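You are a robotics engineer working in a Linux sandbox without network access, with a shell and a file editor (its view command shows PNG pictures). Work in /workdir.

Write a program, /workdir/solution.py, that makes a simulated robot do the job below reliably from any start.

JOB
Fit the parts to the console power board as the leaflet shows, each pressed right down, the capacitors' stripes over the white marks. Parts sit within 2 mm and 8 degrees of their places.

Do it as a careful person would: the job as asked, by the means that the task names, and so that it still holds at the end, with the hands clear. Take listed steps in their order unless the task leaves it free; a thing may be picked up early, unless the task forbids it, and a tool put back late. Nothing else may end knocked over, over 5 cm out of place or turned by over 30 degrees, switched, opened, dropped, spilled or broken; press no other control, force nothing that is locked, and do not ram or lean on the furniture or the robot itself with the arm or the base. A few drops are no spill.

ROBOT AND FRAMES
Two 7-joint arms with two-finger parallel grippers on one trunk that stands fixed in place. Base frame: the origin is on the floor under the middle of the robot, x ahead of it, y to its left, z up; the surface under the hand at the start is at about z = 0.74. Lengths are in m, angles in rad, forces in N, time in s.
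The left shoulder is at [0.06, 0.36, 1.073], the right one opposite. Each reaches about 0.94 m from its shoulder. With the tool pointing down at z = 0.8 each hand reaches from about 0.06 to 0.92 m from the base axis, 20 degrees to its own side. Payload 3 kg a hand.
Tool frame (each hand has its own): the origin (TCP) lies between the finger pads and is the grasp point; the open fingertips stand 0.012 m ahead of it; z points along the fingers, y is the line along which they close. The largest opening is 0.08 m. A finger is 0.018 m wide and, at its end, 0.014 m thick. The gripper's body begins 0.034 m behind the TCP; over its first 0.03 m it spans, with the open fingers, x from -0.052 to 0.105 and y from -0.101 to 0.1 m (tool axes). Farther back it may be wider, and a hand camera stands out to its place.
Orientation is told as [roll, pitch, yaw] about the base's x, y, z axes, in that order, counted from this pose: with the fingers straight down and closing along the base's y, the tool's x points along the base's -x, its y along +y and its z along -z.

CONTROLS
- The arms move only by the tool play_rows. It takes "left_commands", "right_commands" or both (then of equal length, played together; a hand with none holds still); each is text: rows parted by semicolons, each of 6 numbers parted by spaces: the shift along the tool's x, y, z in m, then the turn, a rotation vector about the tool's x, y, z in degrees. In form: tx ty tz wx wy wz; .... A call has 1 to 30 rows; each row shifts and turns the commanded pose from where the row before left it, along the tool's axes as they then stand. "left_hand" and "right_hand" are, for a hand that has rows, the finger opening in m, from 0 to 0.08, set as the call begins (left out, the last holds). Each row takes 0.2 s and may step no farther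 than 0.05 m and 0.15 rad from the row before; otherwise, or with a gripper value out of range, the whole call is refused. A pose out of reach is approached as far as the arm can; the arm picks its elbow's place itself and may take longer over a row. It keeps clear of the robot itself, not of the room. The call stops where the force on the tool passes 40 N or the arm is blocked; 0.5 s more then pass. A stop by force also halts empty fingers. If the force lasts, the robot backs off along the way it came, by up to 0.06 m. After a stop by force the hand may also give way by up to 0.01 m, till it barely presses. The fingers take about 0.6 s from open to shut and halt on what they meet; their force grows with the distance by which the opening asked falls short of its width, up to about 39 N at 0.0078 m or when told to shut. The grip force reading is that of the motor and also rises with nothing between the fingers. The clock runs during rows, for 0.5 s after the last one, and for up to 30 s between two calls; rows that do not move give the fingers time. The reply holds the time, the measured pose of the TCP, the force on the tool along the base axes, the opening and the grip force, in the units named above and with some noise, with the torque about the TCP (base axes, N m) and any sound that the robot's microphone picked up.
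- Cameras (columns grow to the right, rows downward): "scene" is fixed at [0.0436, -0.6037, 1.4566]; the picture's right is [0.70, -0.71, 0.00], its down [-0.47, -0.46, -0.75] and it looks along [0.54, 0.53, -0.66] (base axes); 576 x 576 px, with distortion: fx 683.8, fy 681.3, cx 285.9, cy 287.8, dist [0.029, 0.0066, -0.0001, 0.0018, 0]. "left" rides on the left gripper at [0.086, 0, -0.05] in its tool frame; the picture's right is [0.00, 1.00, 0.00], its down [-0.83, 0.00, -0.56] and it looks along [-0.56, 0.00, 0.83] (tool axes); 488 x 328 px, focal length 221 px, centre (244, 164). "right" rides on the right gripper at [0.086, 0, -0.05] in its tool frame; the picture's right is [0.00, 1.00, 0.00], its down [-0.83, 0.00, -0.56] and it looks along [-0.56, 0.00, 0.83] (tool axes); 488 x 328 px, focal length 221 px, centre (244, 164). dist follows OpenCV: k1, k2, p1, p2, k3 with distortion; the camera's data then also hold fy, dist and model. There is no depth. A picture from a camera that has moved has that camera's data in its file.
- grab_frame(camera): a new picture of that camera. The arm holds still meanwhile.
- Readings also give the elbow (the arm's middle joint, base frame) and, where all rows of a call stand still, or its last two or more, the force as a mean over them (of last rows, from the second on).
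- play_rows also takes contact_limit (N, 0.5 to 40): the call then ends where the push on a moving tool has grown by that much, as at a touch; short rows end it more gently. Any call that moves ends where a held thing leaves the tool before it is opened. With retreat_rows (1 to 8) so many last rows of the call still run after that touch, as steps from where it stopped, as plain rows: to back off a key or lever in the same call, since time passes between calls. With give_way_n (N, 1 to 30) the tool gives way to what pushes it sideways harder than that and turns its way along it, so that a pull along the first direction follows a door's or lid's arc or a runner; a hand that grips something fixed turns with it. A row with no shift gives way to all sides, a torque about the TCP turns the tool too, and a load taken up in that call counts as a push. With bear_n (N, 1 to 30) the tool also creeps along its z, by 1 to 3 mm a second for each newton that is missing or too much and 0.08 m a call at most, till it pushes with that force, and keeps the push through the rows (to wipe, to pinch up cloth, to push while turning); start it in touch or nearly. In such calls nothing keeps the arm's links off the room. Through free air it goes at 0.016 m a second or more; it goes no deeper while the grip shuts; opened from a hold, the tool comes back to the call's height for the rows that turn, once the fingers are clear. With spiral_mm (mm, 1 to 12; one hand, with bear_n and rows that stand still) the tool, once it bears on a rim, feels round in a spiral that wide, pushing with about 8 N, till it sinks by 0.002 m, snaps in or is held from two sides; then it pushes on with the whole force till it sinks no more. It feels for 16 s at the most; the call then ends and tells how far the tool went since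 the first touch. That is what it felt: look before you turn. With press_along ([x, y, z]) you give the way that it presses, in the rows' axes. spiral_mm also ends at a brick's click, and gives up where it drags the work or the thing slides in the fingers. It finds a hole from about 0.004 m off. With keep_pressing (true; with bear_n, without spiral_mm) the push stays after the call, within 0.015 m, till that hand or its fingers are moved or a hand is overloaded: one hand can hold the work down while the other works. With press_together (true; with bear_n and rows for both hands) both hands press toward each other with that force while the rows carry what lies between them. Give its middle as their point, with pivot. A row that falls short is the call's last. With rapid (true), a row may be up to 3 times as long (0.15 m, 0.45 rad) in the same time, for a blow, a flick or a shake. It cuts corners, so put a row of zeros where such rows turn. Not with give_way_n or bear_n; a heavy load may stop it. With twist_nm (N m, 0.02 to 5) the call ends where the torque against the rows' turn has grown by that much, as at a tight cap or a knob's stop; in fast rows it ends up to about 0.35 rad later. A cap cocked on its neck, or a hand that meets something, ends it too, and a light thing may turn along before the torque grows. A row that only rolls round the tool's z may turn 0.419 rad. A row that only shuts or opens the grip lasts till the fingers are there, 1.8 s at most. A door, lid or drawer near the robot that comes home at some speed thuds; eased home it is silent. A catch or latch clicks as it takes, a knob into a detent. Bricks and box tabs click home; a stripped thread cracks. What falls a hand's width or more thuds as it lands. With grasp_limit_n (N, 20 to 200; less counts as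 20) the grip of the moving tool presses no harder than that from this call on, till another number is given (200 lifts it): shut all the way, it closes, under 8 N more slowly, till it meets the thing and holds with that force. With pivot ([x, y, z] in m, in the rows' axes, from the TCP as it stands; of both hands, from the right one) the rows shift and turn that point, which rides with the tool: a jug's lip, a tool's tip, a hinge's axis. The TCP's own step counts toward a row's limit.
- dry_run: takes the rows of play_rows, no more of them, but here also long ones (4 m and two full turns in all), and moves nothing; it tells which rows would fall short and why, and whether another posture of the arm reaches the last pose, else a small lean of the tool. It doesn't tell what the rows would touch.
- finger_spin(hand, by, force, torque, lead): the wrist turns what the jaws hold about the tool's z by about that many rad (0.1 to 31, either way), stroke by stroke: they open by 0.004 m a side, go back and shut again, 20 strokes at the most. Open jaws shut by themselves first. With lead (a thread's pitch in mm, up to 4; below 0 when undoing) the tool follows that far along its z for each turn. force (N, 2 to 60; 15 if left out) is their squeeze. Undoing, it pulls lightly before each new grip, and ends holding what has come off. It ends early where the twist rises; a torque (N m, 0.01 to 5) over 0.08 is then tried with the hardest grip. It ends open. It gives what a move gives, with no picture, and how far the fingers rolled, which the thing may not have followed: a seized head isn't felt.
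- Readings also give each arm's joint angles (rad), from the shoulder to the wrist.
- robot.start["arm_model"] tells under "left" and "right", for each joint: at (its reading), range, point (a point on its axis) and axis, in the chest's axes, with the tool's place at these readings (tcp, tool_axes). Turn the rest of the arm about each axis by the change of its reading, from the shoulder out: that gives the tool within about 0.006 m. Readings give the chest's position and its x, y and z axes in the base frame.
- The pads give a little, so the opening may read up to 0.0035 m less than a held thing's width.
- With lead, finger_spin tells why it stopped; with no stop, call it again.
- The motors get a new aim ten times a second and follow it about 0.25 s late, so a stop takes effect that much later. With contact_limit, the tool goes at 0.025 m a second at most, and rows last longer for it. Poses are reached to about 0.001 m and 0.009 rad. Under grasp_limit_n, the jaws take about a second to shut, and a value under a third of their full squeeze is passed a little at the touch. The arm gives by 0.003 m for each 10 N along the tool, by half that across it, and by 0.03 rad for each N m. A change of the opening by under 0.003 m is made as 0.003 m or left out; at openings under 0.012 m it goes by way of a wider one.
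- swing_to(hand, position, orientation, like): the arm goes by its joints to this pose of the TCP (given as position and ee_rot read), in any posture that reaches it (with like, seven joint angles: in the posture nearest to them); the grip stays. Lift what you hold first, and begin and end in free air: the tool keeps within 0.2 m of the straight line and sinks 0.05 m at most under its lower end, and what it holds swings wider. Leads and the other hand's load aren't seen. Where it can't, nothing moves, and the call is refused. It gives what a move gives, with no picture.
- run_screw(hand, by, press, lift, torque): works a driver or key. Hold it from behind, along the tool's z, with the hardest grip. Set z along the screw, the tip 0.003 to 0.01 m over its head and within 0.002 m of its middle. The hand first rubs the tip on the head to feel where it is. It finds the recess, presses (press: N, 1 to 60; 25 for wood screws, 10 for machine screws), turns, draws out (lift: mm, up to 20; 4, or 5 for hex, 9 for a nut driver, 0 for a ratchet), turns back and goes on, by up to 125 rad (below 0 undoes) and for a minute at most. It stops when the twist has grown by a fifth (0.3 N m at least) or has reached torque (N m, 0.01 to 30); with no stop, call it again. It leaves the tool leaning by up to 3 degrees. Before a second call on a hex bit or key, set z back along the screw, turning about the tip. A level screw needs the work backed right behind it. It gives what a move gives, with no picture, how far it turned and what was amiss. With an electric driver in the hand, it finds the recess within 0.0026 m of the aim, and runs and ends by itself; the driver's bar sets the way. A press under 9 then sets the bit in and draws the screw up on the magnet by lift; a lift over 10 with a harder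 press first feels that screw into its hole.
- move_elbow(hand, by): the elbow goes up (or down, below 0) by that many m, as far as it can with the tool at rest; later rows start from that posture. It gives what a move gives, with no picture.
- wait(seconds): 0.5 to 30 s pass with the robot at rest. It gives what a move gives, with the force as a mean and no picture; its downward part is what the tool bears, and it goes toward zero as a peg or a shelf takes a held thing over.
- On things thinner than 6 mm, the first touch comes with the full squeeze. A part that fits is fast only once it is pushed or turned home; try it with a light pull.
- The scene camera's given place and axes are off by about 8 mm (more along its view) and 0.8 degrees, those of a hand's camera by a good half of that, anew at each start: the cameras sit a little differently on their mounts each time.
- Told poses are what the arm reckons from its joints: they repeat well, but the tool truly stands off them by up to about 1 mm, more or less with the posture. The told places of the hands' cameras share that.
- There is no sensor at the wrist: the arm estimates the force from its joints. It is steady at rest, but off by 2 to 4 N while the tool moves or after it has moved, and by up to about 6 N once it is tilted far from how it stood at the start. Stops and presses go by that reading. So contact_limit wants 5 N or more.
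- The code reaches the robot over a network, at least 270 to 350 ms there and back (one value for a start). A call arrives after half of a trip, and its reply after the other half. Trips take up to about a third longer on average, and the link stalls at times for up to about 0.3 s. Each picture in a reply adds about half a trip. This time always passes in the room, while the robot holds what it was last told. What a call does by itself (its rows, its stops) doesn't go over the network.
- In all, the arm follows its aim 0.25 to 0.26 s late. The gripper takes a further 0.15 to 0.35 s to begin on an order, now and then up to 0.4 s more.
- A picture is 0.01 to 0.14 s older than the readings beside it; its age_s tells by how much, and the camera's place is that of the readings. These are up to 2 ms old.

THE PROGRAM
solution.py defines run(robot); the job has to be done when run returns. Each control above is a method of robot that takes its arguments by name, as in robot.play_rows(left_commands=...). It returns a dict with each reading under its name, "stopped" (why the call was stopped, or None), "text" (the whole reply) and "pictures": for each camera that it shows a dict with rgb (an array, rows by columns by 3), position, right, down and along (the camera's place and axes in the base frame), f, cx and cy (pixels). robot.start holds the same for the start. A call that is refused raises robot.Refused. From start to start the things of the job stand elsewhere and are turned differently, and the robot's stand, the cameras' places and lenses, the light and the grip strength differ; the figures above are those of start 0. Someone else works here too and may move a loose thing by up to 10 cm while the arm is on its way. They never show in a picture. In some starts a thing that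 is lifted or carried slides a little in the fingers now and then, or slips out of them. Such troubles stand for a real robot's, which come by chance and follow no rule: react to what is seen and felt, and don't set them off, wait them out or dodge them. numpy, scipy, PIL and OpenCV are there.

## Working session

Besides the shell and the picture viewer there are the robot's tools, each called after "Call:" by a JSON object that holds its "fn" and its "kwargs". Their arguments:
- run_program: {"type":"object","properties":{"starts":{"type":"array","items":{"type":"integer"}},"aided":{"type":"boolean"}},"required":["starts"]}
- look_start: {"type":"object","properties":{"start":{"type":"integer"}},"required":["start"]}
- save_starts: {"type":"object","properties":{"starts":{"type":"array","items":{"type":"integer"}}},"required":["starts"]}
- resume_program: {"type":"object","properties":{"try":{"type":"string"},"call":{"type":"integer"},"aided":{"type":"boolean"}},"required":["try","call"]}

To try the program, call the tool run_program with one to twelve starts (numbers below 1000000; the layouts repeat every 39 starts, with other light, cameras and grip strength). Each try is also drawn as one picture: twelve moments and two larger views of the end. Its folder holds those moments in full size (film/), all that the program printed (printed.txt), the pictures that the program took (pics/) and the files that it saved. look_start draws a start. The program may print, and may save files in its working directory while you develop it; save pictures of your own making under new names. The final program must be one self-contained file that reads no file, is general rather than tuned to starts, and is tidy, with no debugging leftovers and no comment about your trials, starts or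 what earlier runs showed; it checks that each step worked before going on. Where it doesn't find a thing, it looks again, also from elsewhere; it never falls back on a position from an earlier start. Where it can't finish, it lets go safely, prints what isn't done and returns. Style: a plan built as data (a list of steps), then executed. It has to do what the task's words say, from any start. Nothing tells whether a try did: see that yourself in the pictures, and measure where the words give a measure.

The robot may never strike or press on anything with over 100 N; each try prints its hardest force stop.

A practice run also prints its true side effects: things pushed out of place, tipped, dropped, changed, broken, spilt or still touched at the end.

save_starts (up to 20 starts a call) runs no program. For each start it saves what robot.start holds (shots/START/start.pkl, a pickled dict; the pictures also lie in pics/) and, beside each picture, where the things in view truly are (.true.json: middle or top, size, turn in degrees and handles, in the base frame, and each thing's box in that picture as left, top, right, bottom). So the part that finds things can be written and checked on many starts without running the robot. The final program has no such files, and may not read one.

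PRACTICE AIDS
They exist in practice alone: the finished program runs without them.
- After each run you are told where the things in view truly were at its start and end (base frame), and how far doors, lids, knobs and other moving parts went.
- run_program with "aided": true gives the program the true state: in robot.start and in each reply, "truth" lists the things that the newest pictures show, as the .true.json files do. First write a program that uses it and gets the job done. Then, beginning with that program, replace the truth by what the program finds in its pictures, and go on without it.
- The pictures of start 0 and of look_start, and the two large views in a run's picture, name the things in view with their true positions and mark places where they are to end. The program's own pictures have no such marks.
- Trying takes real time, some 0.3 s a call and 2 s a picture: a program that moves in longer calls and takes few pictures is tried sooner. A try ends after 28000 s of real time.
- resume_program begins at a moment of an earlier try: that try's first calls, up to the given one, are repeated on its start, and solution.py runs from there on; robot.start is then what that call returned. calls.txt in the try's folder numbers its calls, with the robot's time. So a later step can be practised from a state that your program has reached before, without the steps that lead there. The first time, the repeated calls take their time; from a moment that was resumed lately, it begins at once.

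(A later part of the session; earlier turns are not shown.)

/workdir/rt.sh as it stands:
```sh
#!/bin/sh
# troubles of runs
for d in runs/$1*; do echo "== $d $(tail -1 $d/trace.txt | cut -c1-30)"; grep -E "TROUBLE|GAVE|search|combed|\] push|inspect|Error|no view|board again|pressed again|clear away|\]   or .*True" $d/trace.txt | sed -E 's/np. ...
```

Call:
{"fn": "run_program", "kwargs": {"starts": [43,47,49,54,55,57,59,60,62,64,65,67], "aided": true}}

```text
start 43: the program ran to its end; ended at 1554 s after 771 calls; force stops 0; side effects: none; picture: runs/020_start43/film.png
truly, at the start (base frame, m): mains connector middle [0.375, 0.189, 0.757], turned 109.0 degrees; disc varistor middle [0.365, 0.13, 0.763], turned -90.0 degrees; film capacitor middle [0.538, -0.295, 0.753], turned 161.0 degrees; copper choke middle [0.302, 0.122, 0.758], turned -66.0 degrees; bridge rectifier middle [0.365, -0.25, 0.763], turned 90.0 degrees; large capacitor middle [0.445, 0.176, 0.759], turned 77.0 degrees; large capacitor middle [0.408, -0.326, 0.759], turned -177.0 degrees; transistor heat sink middle [0.346, -0.011, 0.756], turned -169.0 degrees; transformer middle [0.473, -0.392, 0.765], turned -163.0 degrees; small capacitor middle [0.537, 0.219, 0.756], turned -76.0 degrees; small capacitor middle [0.482, -0.241, 0.756], turned 8.0 degrees; small capacitor middle [0.325, 0.06, 0.756], turned -1.0 degrees; output connector middle [0.351, -0.057, 0.755], turned 131.0 degrees; leaflet middle [0.683, -0.037, 0.873], turned -90.0 degrees; console power board middle [0.465, -0.09, 0.757], turned -90.0 degrees; green job tray middle [0.425, -0.09, 0.767], turned -90.0 degrees
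truly, at the end (base frame, m): mains connector middle [0.432, 0.006, 0.771], turned -90.0 degrees; disc varistor middle [0.47, 0.0, 0.773], turned -90.0 degrees; film capacitor middle [0.506, -0.002, 0.772], turned -90.0 degrees; copper choke middle [0.504, -0.046, 0.775], turned -90.0 degrees; bridge rectifier middle [0.468, -0.046, 0.772], turned -90.0 degrees; large capacitor middle [0.431, -0.036, 0.781], turned -90.0 degrees; large capacitor middle [0.432, -0.074, 0.781], turned -90.0 degrees; transistor heat sink middle [0.51, -0.102, 0.779], turned -90.0 degrees; transformer middle [0.462, -0.116, 0.777], turned -90.0 degrees; small capacitor middle [0.468, -0.158, 0.775], turned -90.0 degrees; small capacitor middle [0.434, -0.158, 0.775], turned -90.0 degrees; small capacitor middle [0.501, -0.158, 0.775], turned -90.0 degrees; output connector middle [0.467, -0.19, 0.77], turned -90.0 degrees; door lever middle [0.822, 0.612, 1.021], turned to -0.0 degrees (shut 0.0, open 40.0); console power board middle [0.466, -0.09, 0.757], turned -90.0 degrees
truly, parts that move: door lever turns from 0 (shut) to 40 (open) degrees: -0 at the start, -0 to -0 on the way, -0 at the end

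start 47: the program ran to its end; ended at 1677 s after 830 calls; force stops 0; side effects: none; picture: runs/020_start47/film.png
truly, at the start (base frame, m): mains connector middle [0.444, 0.318, 0.749], turned -80.0 degrees; disc varistor middle [0.365, 0.18, 0.763], turned -90.0 degrees; film capacitor middle [0.516, -0.325, 0.753], turned -106.0 degrees; copper choke middle [0.355, -0.075, 0.758], turned 65.0 degrees; bridge rectifier middle [0.365, -0.2, 0.763], turned 90.0 degrees; large capacitor middle [0.464, 0.155, 0.759], turned 142.0 degrees; large capacitor middle [0.442, -0.293, 0.759], turned -79.0 degrees; transistor heat sink middle [0.409, 0.275, 0.756], turned -8.0 degrees; transformer middle [0.331, -0.32, 0.765], turned -14.0 degrees; small capacitor middle [0.536, 0.208, 0.756], turned -99.0 degrees; small capacitor middle [0.53, -0.194, 0.756], turned -153.0 degrees; small capacitor middle [0.316, 0.069, 0.756], turned -81.0 degrees; output connector middle [0.54, -0.24, 0.755], turned -173.0 degrees; leaflet middle [0.68, -0.04, 0.873], turned -90.0 degrees; console power board middle [0.465, -0.04, 0.757], turned -90.0 degrees; green job tray middle [0.425, -0.04, 0.767], turned -90.0 degrees
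truly, at the end (base frame, m): mains connector middle [0.432, 0.055, 0.771], turned -90.0 degrees; disc varistor middle [0.47, 0.049, 0.772], turned -90.0 degrees; film capacitor middle [0.506, 0.047, 0.772], turned -90.0 degrees; copper choke middle [0.503, 0.003, 0.775], turned -90.0 degrees; bridge rectifier middle [0.467, 0.003, 0.772], turned -90.0 degrees; large capacitor middle [0.432, 0.013, 0.781], turned -90.0 degrees; large capacitor middle [0.431, -0.025, 0.781], turned -90.0 degrees; transistor heat sink middle [0.51, -0.053, 0.779], turned -90.0 degrees; transformer middle [0.461, -0.067, 0.777], turned -90.0 degrees; small capacitor middle [0.501, -0.109, 0.775], turned -90.0 degrees; small capacitor middle [0.433, -0.109, 0.775], turned -90.0 degrees; small capacitor middle [0.467, -0.109, 0.775], turned -90.0 degrees; output connector middle [0.468, -0.141, 0.77], turned -90.0 degrees; white parts box inner wall middle [0.372, -0.75, 0.741], turned to 0.0 degrees (shut 90.0, open 0.0); white parts box left front ear middle [0.481, -0.798, 0.741], turned to -0.0 degrees (shut 90.0, open 0.0)
truly, parts that move: white parts box inner wall turns from 90 (shut) to 0 (open) degrees: 0 at the start, 0 to 0 on the way, 0 at the end; white parts box left front ear turns from 90 (shut) to 0 (open) degrees: -0 at the start, -0 to -0 on the way, -0 at the end

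start 49: the program ran to its end; ended at 1434 s after 737 calls; force stops 0; side effects: none; picture: runs/020_start49/film.png
truly, at the start (base frame, m): mains connector middle [0.597, 0.288, 0.757], turned 88.0 degrees; disc varistor middle [0.565, 0.23, 0.763], turned -90.0 degrees; film capacitor middle [0.739, -0.293, 0.753], turned 48.0 degrees; copper choke middle [0.498, 0.145, 0.758], turned -175.0 degrees; bridge rectifier middle [0.565, -0.15, 0.763], turned 90.0 degrees; large capacitor middle [0.682, 0.212, 0.759], turned 20.0 degrees; large capacitor middle [0.605, -0.253, 0.759], turned 0.0 degrees; transistor heat sink middle [0.492, -0.035, 0.756], turned 26.0 degrees; transformer middle [0.495, -0.19, 0.765], turned -25.0 degrees; small capacitor middle [0.739, 0.196, 0.756], turned 28.0 degrees; small capacitor middle [0.746, -0.22, 0.756], turned -35.0 degrees; small capacitor middle [0.546, 0.108, 0.756], turned 10.0 degrees; output connector middle [0.567, -0.308, 0.755], turned -101.0 degrees; green job tray middle [0.625, 0.01, 0.767], turned -90.0 degrees; console power board middle [0.665, 0.01, 0.757], turned -90.0 degrees; leaflet middle [0.88, 0.01, 0.873], turned -90.0 degrees
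truly, at the end (base frame, m): mains connector middle [0.632, 0.106, 0.771], turned -90.0 degrees; disc varistor middle [0.67, 0.101, 0.773], turned -90.0 degrees; film capacitor middle [0.706, 0.098, 0.772], turned -90.0 degrees; copper choke middle [0.704, 0.054, 0.775], turned -90.0 degrees; bridge rectifier middle [0.668, 0.054, 0.772], turned -90.0 degrees; large capacitor middle [0.631, 0.026, 0.781], turned -90.0 degrees; large capacitor middle [0.632, 0.064, 0.781], turned -90.0 degrees; transistor heat sink middle [0.71, -0.002, 0.779], turned -90.0 degrees; transformer middle [0.662, -0.016, 0.776], turned -90.0 degrees; small capacitor middle [0.634, -0.058, 0.775], turned -90.0 degrees; small capacitor middle [0.701, -0.058, 0.775], turned -90.0 degrees; small capacitor middle [0.667, -0.058, 0.775], turned -90.0 degrees; output connector middle [0.667, -0.09, 0.77], turned -90.0 degrees; white parts box inner wall middle [0.572, -0.699, 0.741], turned to 0.0 degrees (shut 90.0, open 0.0); white parts box wall top middle [0.572, -0.725, 0.741], turned to -0.0 degrees (shut 90.0, open 0.0); white parts box right front ear middle [0.463, -0.748, 0.741], turned to -0.0 degrees (shut 90.0, open 0.0)
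truly, parts that move: white parts box inner wall turns from 90 (shut) to 0 (open) degrees: 0 at the start, 0 to 0 on the way, 0 at the end; white parts box wall top turns from 90 (shut) to 0 (open) degrees: -0 at the start, -0 to -0 on the way, -0 at the end; white parts box right front ear turns from 90 (shut) to 0 (open) degrees: -0 at the start, -0 to -0 on the way, -0 at the end

start 54: the program ran to its end; ended at 1621 s after 775 calls; force stops 0; side effects: none; picture: runs/020_start54/film.png
truly, at the start (base frame, m): mains connector middle [0.383, -0.029, 0.757], turned -43.0 degrees; disc varistor middle [0.415, 0.13, 0.763], turned -90.0 degrees; film capacitor middle [0.571, -0.382, 0.753], turned -164.0 degrees; copper choke middle [0.472, 0.083, 0.766], turned -126.0 degrees; bridge rectifier middle [0.415, -0.25, 0.763], turned 90.0 degrees; large capacitor middle [0.526, 0.082, 0.759], turned 156.0 degrees; large capacitor middle [0.405, -0.362, 0.759], turned 33.0 degrees; transistor heat sink middle [0.389, 0.218, 0.756], turned 34.0 degrees; transformer middle [0.377, -0.083, 0.765], turned -82.0 degrees; small capacitor middle [0.58, 0.166, 0.756], turned 90.0 degrees; small capacitor middle [0.606, -0.29, 0.756], turned -30.0 degrees; small capacitor middle [0.355, 0.054, 0.756], turned 107.0 degrees; output connector middle [0.501, -0.366, 0.755], turned 144.0 degrees; console power board middle [0.515, -0.09, 0.757], turned -90.0 degrees; green job tray middle [0.475, -0.09, 0.767], turned -90.0 degrees; leaflet middle [0.73, -0.09, 0.873], turned -90.0 degrees
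truly, at the end (base frame, m): mains connector middle [0.48, 0.007, 0.771], turned -90.0 degrees; disc varistor middle [0.518, 0.001, 0.772], turned -90.0 degrees; film capacitor middle [0.554, -0.001, 0.772], turned -90.0 degrees; copper choke middle [0.553, -0.044, 0.776], turned -90.0 degrees; bridge rectifier middle [0.517, -0.045, 0.772], turned -90.0 degrees; large capacitor middle [0.48, -0.073, 0.781], turned -90.0 degrees; large capacitor middle [0.48, -0.035, 0.781], turned -90.0 degrees; transistor heat sink middle [0.559, -0.101, 0.779], turned -90.0 degrees; transformer middle [0.511, -0.115, 0.777], turned -90.0 degrees; small capacitor middle [0.483, -0.157, 0.775], turned -90.0 degrees; small capacitor middle [0.551, -0.157, 0.775], turned -90.0 degrees; small capacitor middle [0.517, -0.157, 0.775], turned -90.0 degrees; output connector middle [0.517, -0.189, 0.77], turned -90.0 degrees; console power board middle [0.515, -0.089, 0.757], turned -90.0 degrees; white parts box inner wall middle [0.422, -0.8, 0.741], turned to 0.0 degrees (shut 90.0, open 0.0)
truly, parts that move: white parts box inner wall turns from 90 (shut) to 0 (open) degrees: 0 at the start, 0 to 0 on the way, 0 at the end

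start 55: the program ran to its end; ended at 1595 s after 785 calls; force stops 0; side effects: none; picture: runs/020_start55/film.png
truly, at the start (base frame, m): mains connector middle [0.399, 0.038, 0.757], turned 11.0 degrees; disc varistor middle [0.415, 0.23, 0.763], turned -90.0 degrees; film capacitor middle [0.607, -0.258, 0.753], turned 25.0 degrees; copper choke middle [0.452, 0.15, 0.758], turned -3.0 degrees; bridge rectifier middle [0.415, -0.15, 0.763], turned 90.0 degrees; large capacitor middle [0.45, 0.247, 0.759], turned -11.0 degrees; large capacitor middle [0.534, -0.252, 0.759], turned -37.0 degrees; transistor heat sink middle [0.392, -0.094, 0.756], turned 72.0 degrees; transformer middle [0.334, -0.202, 0.765], turned -103.0 degrees; small capacitor middle [0.607, 0.219, 0.756], turned 12.0 degrees; small capacitor middle [0.609, -0.158, 0.756], turned -12.0 degrees; small capacitor middle [0.395, 0.116, 0.756], turned 20.0 degrees; output connector middle [0.362, -0.252, 0.755], turned -135.0 degrees; leaflet middle [0.73, 0.01, 0.873], turned -90.0 degrees; console power board middle [0.515, 0.01, 0.757], turned -90.0 degrees; green job tray middle [0.475, 0.01, 0.767], turned -90.0 degrees
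truly, at the end (base frame, m): mains connector middle [0.481, 0.106, 0.771], turned -90.0 degrees; disc varistor middle [0.519, 0.1, 0.772], turned -90.0 degrees; film capacitor middle [0.555, 0.099, 0.772], turned -90.0 degrees; copper choke middle [0.553, 0.055, 0.775], turned -90.0 degrees; bridge rectifier middle [0.517, 0.054, 0.772], turned -90.0 degrees; large capacitor middle [0.481, 0.026, 0.781], turned -90.0 degrees; large capacitor middle [0.481, 0.064, 0.781], turned -90.0 degrees; transistor heat sink middle [0.56, -0.001, 0.779], turned -90.0 degrees; transformer middle [0.511, -0.015, 0.777], turned -90.0 degrees; small capacitor middle [0.551, -0.057, 0.775], turned -90.0 degrees; small capacitor middle [0.484, -0.058, 0.775], turned -90.0 degrees; small capacitor middle [0.518, -0.057, 0.775], turned -90.0 degrees; output connector middle [0.518, -0.089, 0.769], turned -90.0 degrees; white parts box inner wall middle [0.422, -0.7, 0.741], turned to 0.0 degrees (shut 90.0, open 0.0); white parts box wall top middle [0.422, -0.725, 0.741], turned to -0.0 degrees (shut 90.0, open 0.0); white parts box left front ear middle [0.531, -0.748, 0.741], turned to -0.0 degrees (shut 90.0, open 0.0)
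truly, parts that move: white parts box inner wall turns from 90 (shut) to 0 (open) degrees: 0 at the start, 0 to 0 on the way, 0 at the end; white parts box left front ear turns from 90 (shut) to 0 (open) degrees: -0 at the start, -0 to -0 on the way, -0 at the end; white parts box front wall turns from 90 (shut) to 0 (open) degrees: -0 at the start, -0 to -0 on the way, -0 at the end; white parts box wall top turns from 90 (shut) to 0 (open) degrees: -0 at the start, -0 to -0 on the way, -0 at the end

start 57: the program ran to its end; ended at 1335 s after 684 calls; force stops 0; side effects: none; picture: runs/020_start57/film.png
truly, at the start (base frame, m): mains connector middle [0.605, 0.176, 0.757], turned 1.0 degrees; disc varistor middle [0.415, 0.23, 0.763], turned -90.0 degrees; film capacitor middle [0.605, -0.294, 0.753], turned -64.0 degrees; copper choke middle [0.372, 0.171, 0.758], turned 36.0 degrees; bridge rectifier middle [0.415, -0.15, 0.763], turned 90.0 degrees; large capacitor middle [0.531, 0.223, 0.759], turned -178.0 degrees; large capacitor middle [0.45, -0.231, 0.759], turned -166.0 degrees; transistor heat sink middle [0.45, 0.353, 0.753], turned 175.0 degrees; transformer middle [0.371, -0.257, 0.765], turned -163.0 degrees; small capacitor middle [0.584, 0.218, 0.756], turned 77.0 degrees; small capacitor middle [0.606, -0.16, 0.756], turned -137.0 degrees; small capacitor middle [0.415, 0.17, 0.766], turned -180.0 degrees; output connector middle [0.374, 0.088, 0.755], turned 111.0 degrees; leaflet middle [0.73, 0.01, 0.873], turned -90.0 degrees; console power board middle [0.515, 0.01, 0.757], turned -90.0 degrees; green job tray middle [0.475, 0.01, 0.767], turned -90.0 degrees
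truly, at the end (base frame, m): mains connector middle [0.481, 0.106, 0.77], turned -90.0 degrees; disc varistor middle [0.519, 0.1, 0.772], turned -90.0 degrees; film capacitor middle [0.555, 0.099, 0.772], turned -90.0 degrees; copper choke middle [0.553, 0.055, 0.775], turned -90.0 degrees; bridge rectifier middle [0.517, 0.055, 0.772], turned -90.0 degrees; large capacitor middle [0.481, 0.027, 0.781], turned -90.0 degrees; large capacitor middle [0.48, 0.064, 0.781], turned -90.0 degrees; transistor heat sink middle [0.559, -0.001, 0.779], turned -90.0 degrees; transformer middle [0.511, -0.016, 0.777], turned -90.0 degrees; small capacitor middle [0.483, -0.058, 0.775], turned -90.0 degrees; small capacitor middle [0.551, -0.057, 0.775], turned -90.0 degrees; small capacitor middle [0.517, -0.058, 0.775], turned -90.0 degrees; output connector middle [0.517, -0.09, 0.77], turned -90.0 degrees; white parts box inner wall middle [0.422, -0.7, 0.741], turned to 0.0 degrees (shut 90.0, open 0.0); white parts box wall top middle [0.422, -0.725, 0.741], turned to -0.0 degrees (shut 90.0, open 0.0); white parts box left front ear middle [0.531, -0.748, 0.741], turned to -0.0 degrees (shut 90.0, open 0.0)
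truly, parts that move: white parts box inner wall turns from 90 (shut) to 0 (open) degrees: 0 at the start, 0 to 0 on the way, 0 at the end; white parts box wall top turns from 90 (shut) to 0 (open) degrees: -0 at the start, -0 to -0 on the way, -0 at the end; white parts box left front ear turns from 90 (shut) to 0 (open) degrees: -0 at the start, -0 to -0 on the way, -0 at the end

start 59: the program ran to its end; ended at 1510 s after 761 calls; force stops 0; side effects: none; picture: runs/020_start59/film.png
truly, at the start (base frame, m): mains connector middle [0.547, 0.213, 0.757], turned -41.0 degrees; disc varistor middle [0.515, 0.18, 0.763], turned -90.0 degrees; film capacitor middle [0.69, -0.239, 0.753], turned 95.0 degrees; copper choke middle [0.701, 0.127, 0.758], turned 151.0 degrees; bridge rectifier middle [0.515, -0.2, 0.763], turned 90.0 degrees; large capacitor middle [0.577, 0.267, 0.759], turned -163.0 degrees; large capacitor middle [0.547, -0.242, 0.759], turned -169.0 degrees; transistor heat sink middle [0.64, 0.286, 0.756], turned -157.0 degrees; transformer middle [0.575, -0.358, 0.765], turned -112.0 degrees; small capacitor middle [0.653, 0.212, 0.756], turned -103.0 degrees; small capacitor middle [0.69, -0.183, 0.756], turned -179.0 degrees; small capacitor middle [0.445, 0.119, 0.756], turned -141.0 degrees; output connector middle [0.465, -0.113, 0.755], turned -129.0 degrees; green job tray middle [0.575, -0.04, 0.767], turned -90.0 degrees; console power board middle [0.615, -0.04, 0.757], turned -90.0 degrees; leaflet middle [0.83, -0.04, 0.873], turned -90.0 degrees
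truly, at the end (base frame, m): mains connector middle [0.581, 0.056, 0.771], turned -90.0 degrees; disc varistor middle [0.619, 0.05, 0.772], turned -90.0 degrees; film capacitor middle [0.655, 0.048, 0.772], turned -90.0 degrees; copper choke middle [0.653, 0.004, 0.775], turned -90.0 degrees; bridge rectifier middle [0.617, 0.004, 0.772], turned -90.0 degrees; large capacitor middle [0.581, 0.014, 0.781], turned -90.0 degrees; large capacitor middle [0.581, -0.024, 0.781], turned -90.0 degrees; transistor heat sink middle [0.659, -0.052, 0.779], turned -90.0 degrees; transformer middle [0.611, -0.066, 0.777], turned -90.0 degrees; small capacitor middle [0.651, -0.108, 0.775], turned -90.0 degrees; small capacitor middle [0.583, -0.108, 0.775], turned -90.0 degrees; small capacitor middle [0.617, -0.108, 0.775], turned -90.0 degrees; output connector middle [0.617, -0.14, 0.769], turned -90.0 degrees; white parts box inner wall middle [0.522, -0.75, 0.741], turned to 0.0 degrees (shut 90.0, open 0.0); white parts box wall top middle [0.522, -0.775, 0.741], turned to -0.0 degrees (shut 90.0, open 0.0); white parts box front wall middle [0.522, -0.801, 0.741], turned to -0.0 degrees (shut 90.0, open 0.0)
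truly, parts that move: white parts box inner wall turns from 90 (shut) to 0 (open) degrees: 0 at the start, 0 to 0 on the way, 0 at the end; white parts box wall top turns from 90 (shut) to 0 (open) degrees: -0 at the start, -0 to -0 on the way, -0 at the end; white parts box front wall turns from 90 (shut) to 0 (open) degrees: -0 at the start, -0 to -0 on the way, -0 at the end

start 60: the program ran to its end; ended at 1537 s after 786 calls; force stops 0; side effects: none; picture: runs/020_start60/film.png
truly, at the start (base frame, m): mains connector middle [0.455, 0.036, 0.757], turned -48.0 degrees; disc varistor middle [0.515, 0.18, 0.763], turned -90.0 degrees; film capacitor middle [0.702, -0.337, 0.753], turned -15.0 degrees; copper choke middle [0.511, 0.272, 0.758], turned -148.0 degrees; bridge rectifier middle [0.515, -0.2, 0.763], turned 90.0 degrees; large capacitor middle [0.585, 0.18, 0.771], turned -90.0 degrees; large capacitor middle [0.607, -0.318, 0.759], turned -144.0 degrees; transistor heat sink middle [0.506, 0.063, 0.756], turned 125.0 degrees; transformer middle [0.549, -0.196, 0.767], turned -169.0 degrees; small capacitor middle [0.675, 0.196, 0.756], turned 23.0 degrees; small capacitor middle [0.666, -0.28, 0.757], turned -90.0 degrees; small capacitor middle [0.561, 0.139, 0.756], turned -72.0 degrees; output connector middle [0.502, -0.101, 0.755], turned -10.0 degrees; console power board middle [0.615, -0.04, 0.757], turned -90.0 degrees; green job tray middle [0.575, -0.04, 0.767], turned -90.0 degrees; leaflet middle [0.83, -0.04, 0.873], turned -90.0 degrees
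truly, at the end (base frame, m): mains connector middle [0.58, 0.055, 0.77], turned -90.0 degrees; disc varistor middle [0.618, 0.049, 0.772], turned -90.0 degrees; film capacitor middle [0.654, 0.047, 0.772], turned 90.0 degrees; copper choke middle [0.652, 0.004, 0.775], turned 90.0 degrees; bridge rectifier middle [0.616, 0.003, 0.772], turned -90.0 degrees; large capacitor middle [0.581, -0.025, 0.781], turned -90.0 degrees; large capacitor middle [0.58, 0.013, 0.781], turned -90.0 degrees; transistor heat sink middle [0.658, -0.052, 0.778], turned -90.0 degrees; transformer middle [0.61, -0.067, 0.777], turned -90.0 degrees; small capacitor middle [0.582, -0.109, 0.775], turned -90.0 degrees; small capacitor middle [0.616, -0.109, 0.775], turned -90.0 degrees; small capacitor middle [0.651, -0.108, 0.775], turned -90.0 degrees; output connector middle [0.617, -0.141, 0.77], turned -90.0 degrees; white parts box inner wall middle [0.522, -0.749, 0.741], turned to 0.0 degrees (shut 90.0, open 0.0); white parts box wall top middle [0.522, -0.775, 0.741], turned to -0.0 degrees (shut 90.0, open 0.0); white parts box front wall middle [0.522, -0.801, 0.741], turned to -0.0 degrees (shut 90.0, open 0.0)
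truly, parts that move: white parts box inner wall turns from 90 (shut) to 0 (open) degrees: 0 at the start, 0 to 0 on the way, 0 at the end; white parts box wall top turns from 90 (shut) to 0 (open) degrees: -0 at the start, -0 to -0 on the way, -0 at the end; white parts box front wall turns from 90 (shut) to 0 (open) degrees: -0 at the start, -0 to -0 on the way, -0 at the end

start 62: the program ran to its end; ended at 1166 s after 631 calls; force stops 0; side effects: none; picture: runs/020_start62/film.png
truly, at the start (base frame, m): mains connector middle [0.377, 0.26, 0.757], turned -169.0 degrees; disc varistor middle [0.465, 0.23, 0.763], turned -90.0 degrees; film capacitor middle [0.634, -0.2, 0.756], turned 85.0 degrees; copper choke middle [0.391, 0.021, 0.758], turned -6.0 degrees; bridge rectifier middle [0.465, -0.15, 0.763], turned 90.0 degrees; large capacitor middle [0.584, 0.338, 0.759], turned -158.0 degrees; large capacitor middle [0.528, -0.167, 0.771], turned 165.0 degrees; transistor heat sink middle [0.386, -0.1, 0.756], turned -12.0 degrees; transformer middle [0.652, -0.146, 0.765], turned -5.0 degrees; small capacitor middle [0.656, 0.184, 0.756], turned -65.0 degrees; small capacitor middle [0.605, -0.15, 0.766], turned -90.0 degrees; small capacitor middle [0.465, 0.17, 0.766], turned 180.0 degrees; output connector middle [0.633, -0.261, 0.755], turned 20.0 degrees; console power board middle [0.565, 0.01, 0.757], turned -90.0 degrees; green job tray middle [0.525, 0.01, 0.767], turned -90.0 degrees; leaflet middle [0.78, 0.01, 0.873], turned -90.0 degrees
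truly, at the end (base frame, m): mains connector middle [0.532, 0.106, 0.77], turned -90.0 degrees; disc varistor middle [0.57, 0.1, 0.772], turned -90.0 degrees; film capacitor middle [0.606, 0.098, 0.772], turned -90.0 degrees; copper choke middle [0.604, 0.054, 0.775], turned -90.0 degrees; bridge rectifier middle [0.568, 0.054, 0.772], turned -90.0 degrees; large capacitor middle [0.532, 0.026, 0.781], turned -90.0 degrees; large capacitor middle [0.532, 0.064, 0.781], turned -90.0 degrees; transistor heat sink middle [0.61, -0.002, 0.779], turned -90.0 degrees; transformer middle [0.562, -0.016, 0.777], turned -90.0 degrees; small capacitor middle [0.535, -0.058, 0.775], turned -90.0 degrees; small capacitor middle [0.568, -0.058, 0.775], turned -90.0 degrees; small capacitor middle [0.602, -0.058, 0.775], turned -90.0 degrees; output connector middle [0.568, -0.09, 0.77], turned -90.0 degrees; white parts box inner wall middle [0.472, -0.7, 0.741], turned to 0.0 degrees (shut 90.0, open 0.0); white parts box wall top middle [0.472, -0.725, 0.741], turned to -0.0 degrees (shut 90.0, open 0.0); white parts box front wall middle [0.472, -0.751, 0.741], turned to -0.0 degrees (shut 90.0, open 0.0)
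truly, parts that move: white parts box inner wall turns from 90 (shut) to 0 (open) degrees: 0 at the start, 0 to 0 on the way, 0 at the end; white parts box wall top turns from 90 (shut) to 0 (open) degrees: -0 at the start, -0 to -0 on the way, -0 at the end; white parts box front wall turns from 90 (shut) to 0 (open) degrees: -0 at the start, -0 to -0 on the way, -0 at the end

start 64: the program ran to its end; ended at 1226 s after 645 calls; force stops 0; side effects: none; picture: runs/020_start64/film.png
truly, at the start (base frame, m): mains connector middle [0.454, 0.205, 0.757], turned 41.0 degrees; disc varistor middle [0.515, 0.18, 0.763], turned -90.0 degrees; film capacitor middle [0.644, -0.321, 0.753], turned -179.0 degrees; copper choke middle [0.627, 0.274, 0.758], turned -73.0 degrees; bridge rectifier middle [0.515, -0.2, 0.763], turned 90.0 degrees; large capacitor middle [0.618, 0.157, 0.759], turned 35.0 degrees; large capacitor middle [0.578, -0.354, 0.759], turned -158.0 degrees; transistor heat sink middle [0.699, 0.13, 0.756], turned 89.0 degrees; transformer middle [0.443, -0.3, 0.765], turned 100.0 degrees; small capacitor middle [0.655, 0.18, 0.766], turned 90.0 degrees; small capacitor middle [0.682, -0.204, 0.756], turned 167.0 degrees; small capacitor middle [0.509, 0.007, 0.756], turned -79.0 degrees; output connector middle [0.426, -0.235, 0.755], turned 123.0 degrees; console power board middle [0.615, -0.04, 0.757], turned -90.0 degrees; leaflet middle [0.83, -0.04, 0.873], turned -90.0 degrees; green job tray middle [0.575, -0.04, 0.767], turned -90.0 degrees
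truly, at the end (base frame, m): mains connector middle [0.581, 0.056, 0.771], turned -90.0 degrees; disc varistor middle [0.619, 0.05, 0.772], turned -90.0 degrees; film capacitor middle [0.655, 0.048, 0.772], turned -90.0 degrees; copper choke middle [0.653, 0.004, 0.775], turned -90.0 degrees; bridge rectifier middle [0.617, 0.004, 0.772], turned -90.0 degrees; large capacitor middle [0.581, -0.024, 0.781], turned -90.0 degrees; large capacitor middle [0.581, 0.014, 0.781], turned -90.0 degrees; transistor heat sink middle [0.659, -0.052, 0.779], turned -90.0 degrees; transformer middle [0.611, -0.066, 0.777], turned -90.0 degrees; small capacitor middle [0.618, -0.108, 0.775], turned -90.0 degrees; small capacitor middle [0.583, -0.108, 0.775], turned -90.0 degrees; small capacitor middle [0.651, -0.108, 0.775], turned -90.0 degrees; output connector middle [0.617, -0.14, 0.77], turned -90.0 degrees; white parts box inner wall middle [0.522, -0.749, 0.741], turned to 0.0 degrees (shut 90.0, open 0.0); white parts box wall top middle [0.522, -0.775, 0.741], turned to -0.0 degrees (shut 90.0, open 0.0); white parts box front wall middle [0.522, -0.801, 0.741], turned to -0.0 degrees (shut 90.0, open 0.0)
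truly, parts that move: white parts box inner wall turns from 90 (shut) to 0 (open) degrees: 0 at the start, 0 to 0 on the way, 0 at the end; white parts box wall top turns from 90 (shut) to 0 (open) degrees: -0 at the start, -0 to -0 on the way, -0 at the end; white parts box front wall turns from 90 (shut) to 0 (open) degrees: -0 at the start, -0 to -0 on the way, -0 at the end

start 65: the program ran to its end; ended at 2064 s after 1050 calls; force stops 0; side effects: power choke is still touched; picture: runs/020_start65/film.png
truly, at the start (base frame, m): mains connector middle [0.508, 0.167, 0.757], turned -53.0 degrees; disc varistor middle [0.565, 0.23, 0.763], turned -90.0 degrees; film capacitor middle [0.757, -0.274, 0.753], turned 25.0 degrees; copper choke middle [0.744, 0.195, 0.758], turned -22.0 degrees; bridge rectifier middle [0.565, -0.15, 0.763], turned 90.0 degrees; large capacitor middle [0.599, 0.25, 0.759], turned -170.0 degrees; large capacitor middle [0.609, -0.212, 0.759], turned 0.0 degrees; transistor heat sink middle [0.63, 0.329, 0.756], turned -106.0 degrees; transformer middle [0.501, -0.264, 0.765], turned 139.0 degrees; small capacitor middle [0.685, 0.249, 0.756], turned -86.0 degrees; small capacitor middle [0.699, -0.188, 0.756], turned -120.0 degrees; small capacitor middle [0.521, 0.086, 0.756], turned -41.0 degrees; output connector middle [0.719, -0.246, 0.755], turned 167.0 degrees; console power board middle [0.665, 0.01, 0.757], turned -90.0 degrees; green job tray middle [0.625, 0.01, 0.767], turned -90.0 degrees; leaflet middle [0.88, 0.01, 0.873], turned -90.0 degrees
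truly, at the end (base frame, m): mains connector middle [0.632, 0.106, 0.771], turned -90.0 degrees; disc varistor middle [0.67, 0.1, 0.772], turned -90.0 degrees; film capacitor middle [0.706, 0.098, 0.772], turned -90.0 degrees; copper choke middle [0.5, 0.481, 1.001], turned 0.0 degrees; bridge rectifier middle [0.668, 0.054, 0.772], turned -90.0 degrees; large capacitor middle [0.599, 0.25, 0.759], turned -170.0 degrees; large capacitor middle [0.609, -0.212, 0.759], turned 0.0 degrees; transistor heat sink middle [0.63, 0.329, 0.756], turned -106.0 degrees; transformer middle [0.501, -0.264, 0.765], turned 139.0 degrees; small capacitor middle [0.685, 0.249, 0.756], turned -86.0 degrees; small capacitor middle [0.699, -0.188, 0.756], turned -120.0 degrees; small capacitor middle [0.522, 0.086, 0.756], turned -41.0 degrees; output connector middle [0.667, -0.09, 0.769], turned -90.0 degrees; green job tray middle [0.625, 0.01, 0.767], turned -90.0 degrees; console power board middle [0.666, 0.01, 0.757], turned -90.0 degrees; white parts box inner wall middle [0.572, -0.7, 0.741], turned to 0.0 degrees (shut 90.0, open 0.0)
truly, parts that move: white parts box inner wall turns from 90 (shut) to 0 (open) degrees: 0 at the start, 0 to 0 on the way, 0 at the end; white parts box wall top turns from 90 (shut) to 0 (open) degrees: -0 at the start, -0 to -0 on the way, -0 at the end; white parts box right front ear turns from 90 (shut) to 0 (open) degrees: -0 at the start, -0 to -0 on the way, -0 at the end; white parts box front wall turns from 90 (shut) to 0 (open) degrees: -0 at the start, -0 to -0 on the way, -0 at the end; white parts box left front ear turns from 90 (shut) to 0 (open) degrees: -0 at the start, -0 to -0 on the way, -0 at the end
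e "solution.py", line 2667, in call
    raise RuntimeError("call budget")
RuntimeError: call budget

start 67: the program ran to its end; ended at 1858 s after 776 calls; force stops 0; side effects: none; picture: runs/020_start67/film.png
truly, at the start (base frame, m): mains connector middle [0.55, 0.227, 0.757], turned 174.0 degrees; disc varistor middle [0.365, 0.23, 0.763], turned -90.0 degrees; film capacitor middle [0.505, -0.21, 0.763], turned 0.0 degrees; copper choke middle [0.33, -0.036, 0.758], turned 150.0 degrees; bridge rectifier middle [0.365, -0.15, 0.763], turned 90.0 degrees; large capacitor middle [0.418, 0.301, 0.759], turned 70.0 degrees; large capacitor middle [0.347, -0.237, 0.759], turned 40.0 degrees; transistor heat sink middle [0.343, 0.142, 0.756], turned 56.0 degrees; transformer middle [0.304, -0.123, 0.765], turned -161.0 degrees; small capacitor middle [0.596, 0.256, 0.748], turned -29.0 degrees; small capacitor middle [0.513, -0.184, 0.756], turned -20.0 degrees; small capacitor middle [0.32, 0.206, 0.756], turned -57.0 degrees; output connector middle [0.324, -0.183, 0.755], turned 64.0 degrees; leaflet middle [0.68, 0.01, 0.873], turned -90.0 degrees; console power board middle [0.465, 0.01, 0.757], turned -90.0 degrees; green job tray middle [0.425, 0.01, 0.767], turned -90.0 degrees
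truly, at the end (base frame, m): mains connector middle [0.431, 0.106, 0.77], turned -90.0 degrees; disc varistor middle [0.469, 0.099, 0.772], turned -90.0 degrees; film capacitor middle [0.505, 0.098, 0.772], turned -90.0 degrees; copper choke middle [0.503, 0.054, 0.775], turned -90.0 degrees; bridge rectifier middle [0.467, 0.054, 0.772], turned -90.0 degrees; large capacitor middle [0.419, 0.302, 0.759], turned 73.0 degrees; large capacitor middle [0.348, -0.236, 0.759], turned 51.0 degrees; transistor heat sink middle [0.343, 0.142, 0.756], turned 56.0 degrees; transformer middle [0.461, -0.016, 0.777], turned -90.0 degrees; small capacitor middle [0.599, 0.261, 0.748], turned -29.0 degrees; small capacitor middle [0.501, -0.058, 0.775], turned -90.0 degrees; small capacitor middle [0.467, -0.058, 0.775], turned -90.0 degrees; output connector middle [0.467, -0.09, 0.77], turned -90.0 degrees; white parts box inner wall middle [0.372, -0.7, 0.741], turned to 0.0 degrees (shut 90.0, open 0.0); white parts box left front ear middle [0.481, -0.749, 0.741], turned to -0.0 degrees (shut 90.0, open 0.0); white parts box wall top middle [0.372, -0.725, 0.741], turned to -0.0 degrees (shut 90.0, open 0.0)
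truly, parts that move: white parts box inner wall turns from 90 (shut) to 0 (open) degrees: 0 at the start, 0 to 0 on the way, 0 at the end; white parts box left front ear turns from 90 (shut) to 0 (open) degrees: -0 at the start, -0 to -0 on the way, -0 at the end; white parts box wall top turns from 90 (shut) to 0 (open) degrees: -0 at the start, -0 to -0 on the way, -0 at the end
Stopped, as the small capacitor did not go into C6. Not fitted: C6, Q1, C2, C3.
```

```bash
cd /workdir; ./rt.sh 020 110 14
```

```text
== runs/020_start43 [771 1554s cpu211] end
[438] TROUBLE the pins did not find their holes
[438] inspect [-185. 40. 120.] 4
[631] TROUBLE the part slipped out of the left hand
[631] search round large capacitor [435.85 179.3 747.74]
== runs/020_start47 [830 1676s cpu268] end
[462] TROUBLE the pins did not find their holes
[462] inspect [-185. 40. 120.] 4
[540] or 9.3 (True, ((29), ([-0., -0., 0.])), (0), (0))
[540] push right [ 37.54 -70.65 0. ] ((23), ([ 0.58, -0. , 0. ])) 0.0
[553] or 7.9 (True, ((14), ([ 0., -0., 0.])), (0), (0))
[579] TROUBLE the part is not where it was
[622] TROUBLE the pins did not find their holes
[622] inspect [-185. 40. 120.] 4
[761] or 8.8 (True, ((14), ([-0.14, 0.51, 0. ])), (0), (0))
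[761] push left [ 3.63 34.81 0. ] ((-95), ([ 0.03, 0.26, -0. ])) 0.08
[777] TROUBLE the part is not where it was
== runs/020_start49 [737 1434s cpu163] end
[499] TROUBLE the pins did not find their holes
[499] inspect [185. 40. 120.] 5
[622] TROUBLE the pins did not find their holes
[622] inspect [185. 40. 120.] 4
[711] TROUBLE the part has slid in the fingers
[711] inspect [185. 40. 120.] 4
== runs/020_start54 [775 1620s cpu268] end
[407] TROUBLE the part is not where it was
[505] TROUBLE the part has moved
[513] push left [-13.82 78.8 0. ] ((9), ([ 0., -0., 0.])) 0.0
[534] TROUBLE the part is not where it was
[534] search round small capacitor [584.47 223.71 747.98]
[544] combed [(([607.1 , 218.25, 754.41]), 57, (0.19))]
[551] or 8.6 (True, ((-14), ([-0.07, -0.25, 0. ])), (0), (0))
[719] TROUBLE the part is not where it was
== runs/020_start55 [785 1595s cpu234] end
[202] or 7.6 (True, ((30), ([-0., 0., 0.])), (0), (0))
[202] push right [-11.82 -32.94 0. ] ((-109), ([ 0., -0., 0.])) 0.08
[216] TROUBLE the part is not where it was
[388] TROUBLE the left arm fell short of its goal
[481] TROUBLE the part has moved
[567] or 7.8 (True, ((30), ([ 0.13, -0.23, 0. ])), (0), (0))
== runs/020_start57 [684 1334s cpu157] end
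== runs/020_start59 [761 1510s cpu238] end
[259] TROUBLE the part is not where it was
[299] or 7.5 (True, ((-30), ([ 0., -0., 0.])), (0), (0))
[452] push left [-34.26 7.16 0. ] ((-11), ([ 0., -0., 0.])) 0.0
[530] TROUBLE the pins did not find their holes
[530] inspect [-185. 40. 120.] 4
[558] or 8.1 (True, ((-14), ([ 0., 0., -0.])), (0), (0))
[558] push right [ 1.32 -94.99 0. ] ((0), ([ 0., -0., 0.])) 0.0
== runs/020_start60 [786 1537s cpu220] end
[211] TROUBLE the part has slid in the fingers
[211] inspect [ 0. -60. 120.] 4
[437] TROUBLE the part has slid in the fingers
[437] inspect [-185. 40. 120.] 4
[508] TROUBLE the part slipped out of the left hand
[508] search round small capacitor [622.88 167.99 748.1 ]
[633] TROUBLE the part has slid in the fingers
[633] inspect [-185. 40. 120.] 4
[754] TROUBLE the part is not where it was
== runs/020_start62 [631 1166s cpu163] end
== runs/020_start64 [645 1226s cpu179] end
[246] TROUBLE the part is not where it was
[444] or 7.3 (True, ((-14), ([-0., 0., 0.])), (0), (0))
[444] push right [ -6.56 -18.89 0. ] ((-19), ([ 0., -0., 0.])) 0.0
== runs/020_start65 [1051 2064s cpu2150] end
[127] TROUBLE the part is not where it was
[290] or 7.8 (True, ((-14), ([ 0., -0., 0.])), (0), (0))
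[314] TROUBLE the part is not where it was
[314] search round copper choke [549.67 38.34 748.25]
[326] combed []
[326] search table copper choke
[367] combed []
[367] search table copper choke
[407] combed []
[407] search table copper choke
[448] combed []
[448] search table copper choke
[490] combed []
[490] search table copper choke
== runs/020_start67 [776 1858s cpu488] end
[286] TROUBLE the part is not where it was
[483] TROUBLE the small capacitor cannot be got at
[494] push left [31.35 56.94 0. ] ((151), ([ 0., -0., 0.])) 0.08
[494] TROUBLE no clear way for the left hand
[504] TROUBLE the small capacitor cannot be got at
[535] push left [ 9.98 17.33 0. ] ((150), ([ 0., -0., 0.])) 0.08
[535] TROUBLE no clear way for the left hand
[545] TROUBLE the small capacitor cannot be got at
[568] push left [ 9.89 17.39 0. ] ((-33), ([ 0.31, -0.49, 0. ])) 0.08
[589] TROUBLE the part is not where it was
[599] TROUBLE the small capacitor cannot be got at
[776] GAVE UP the small capacitor did not go into C6
```

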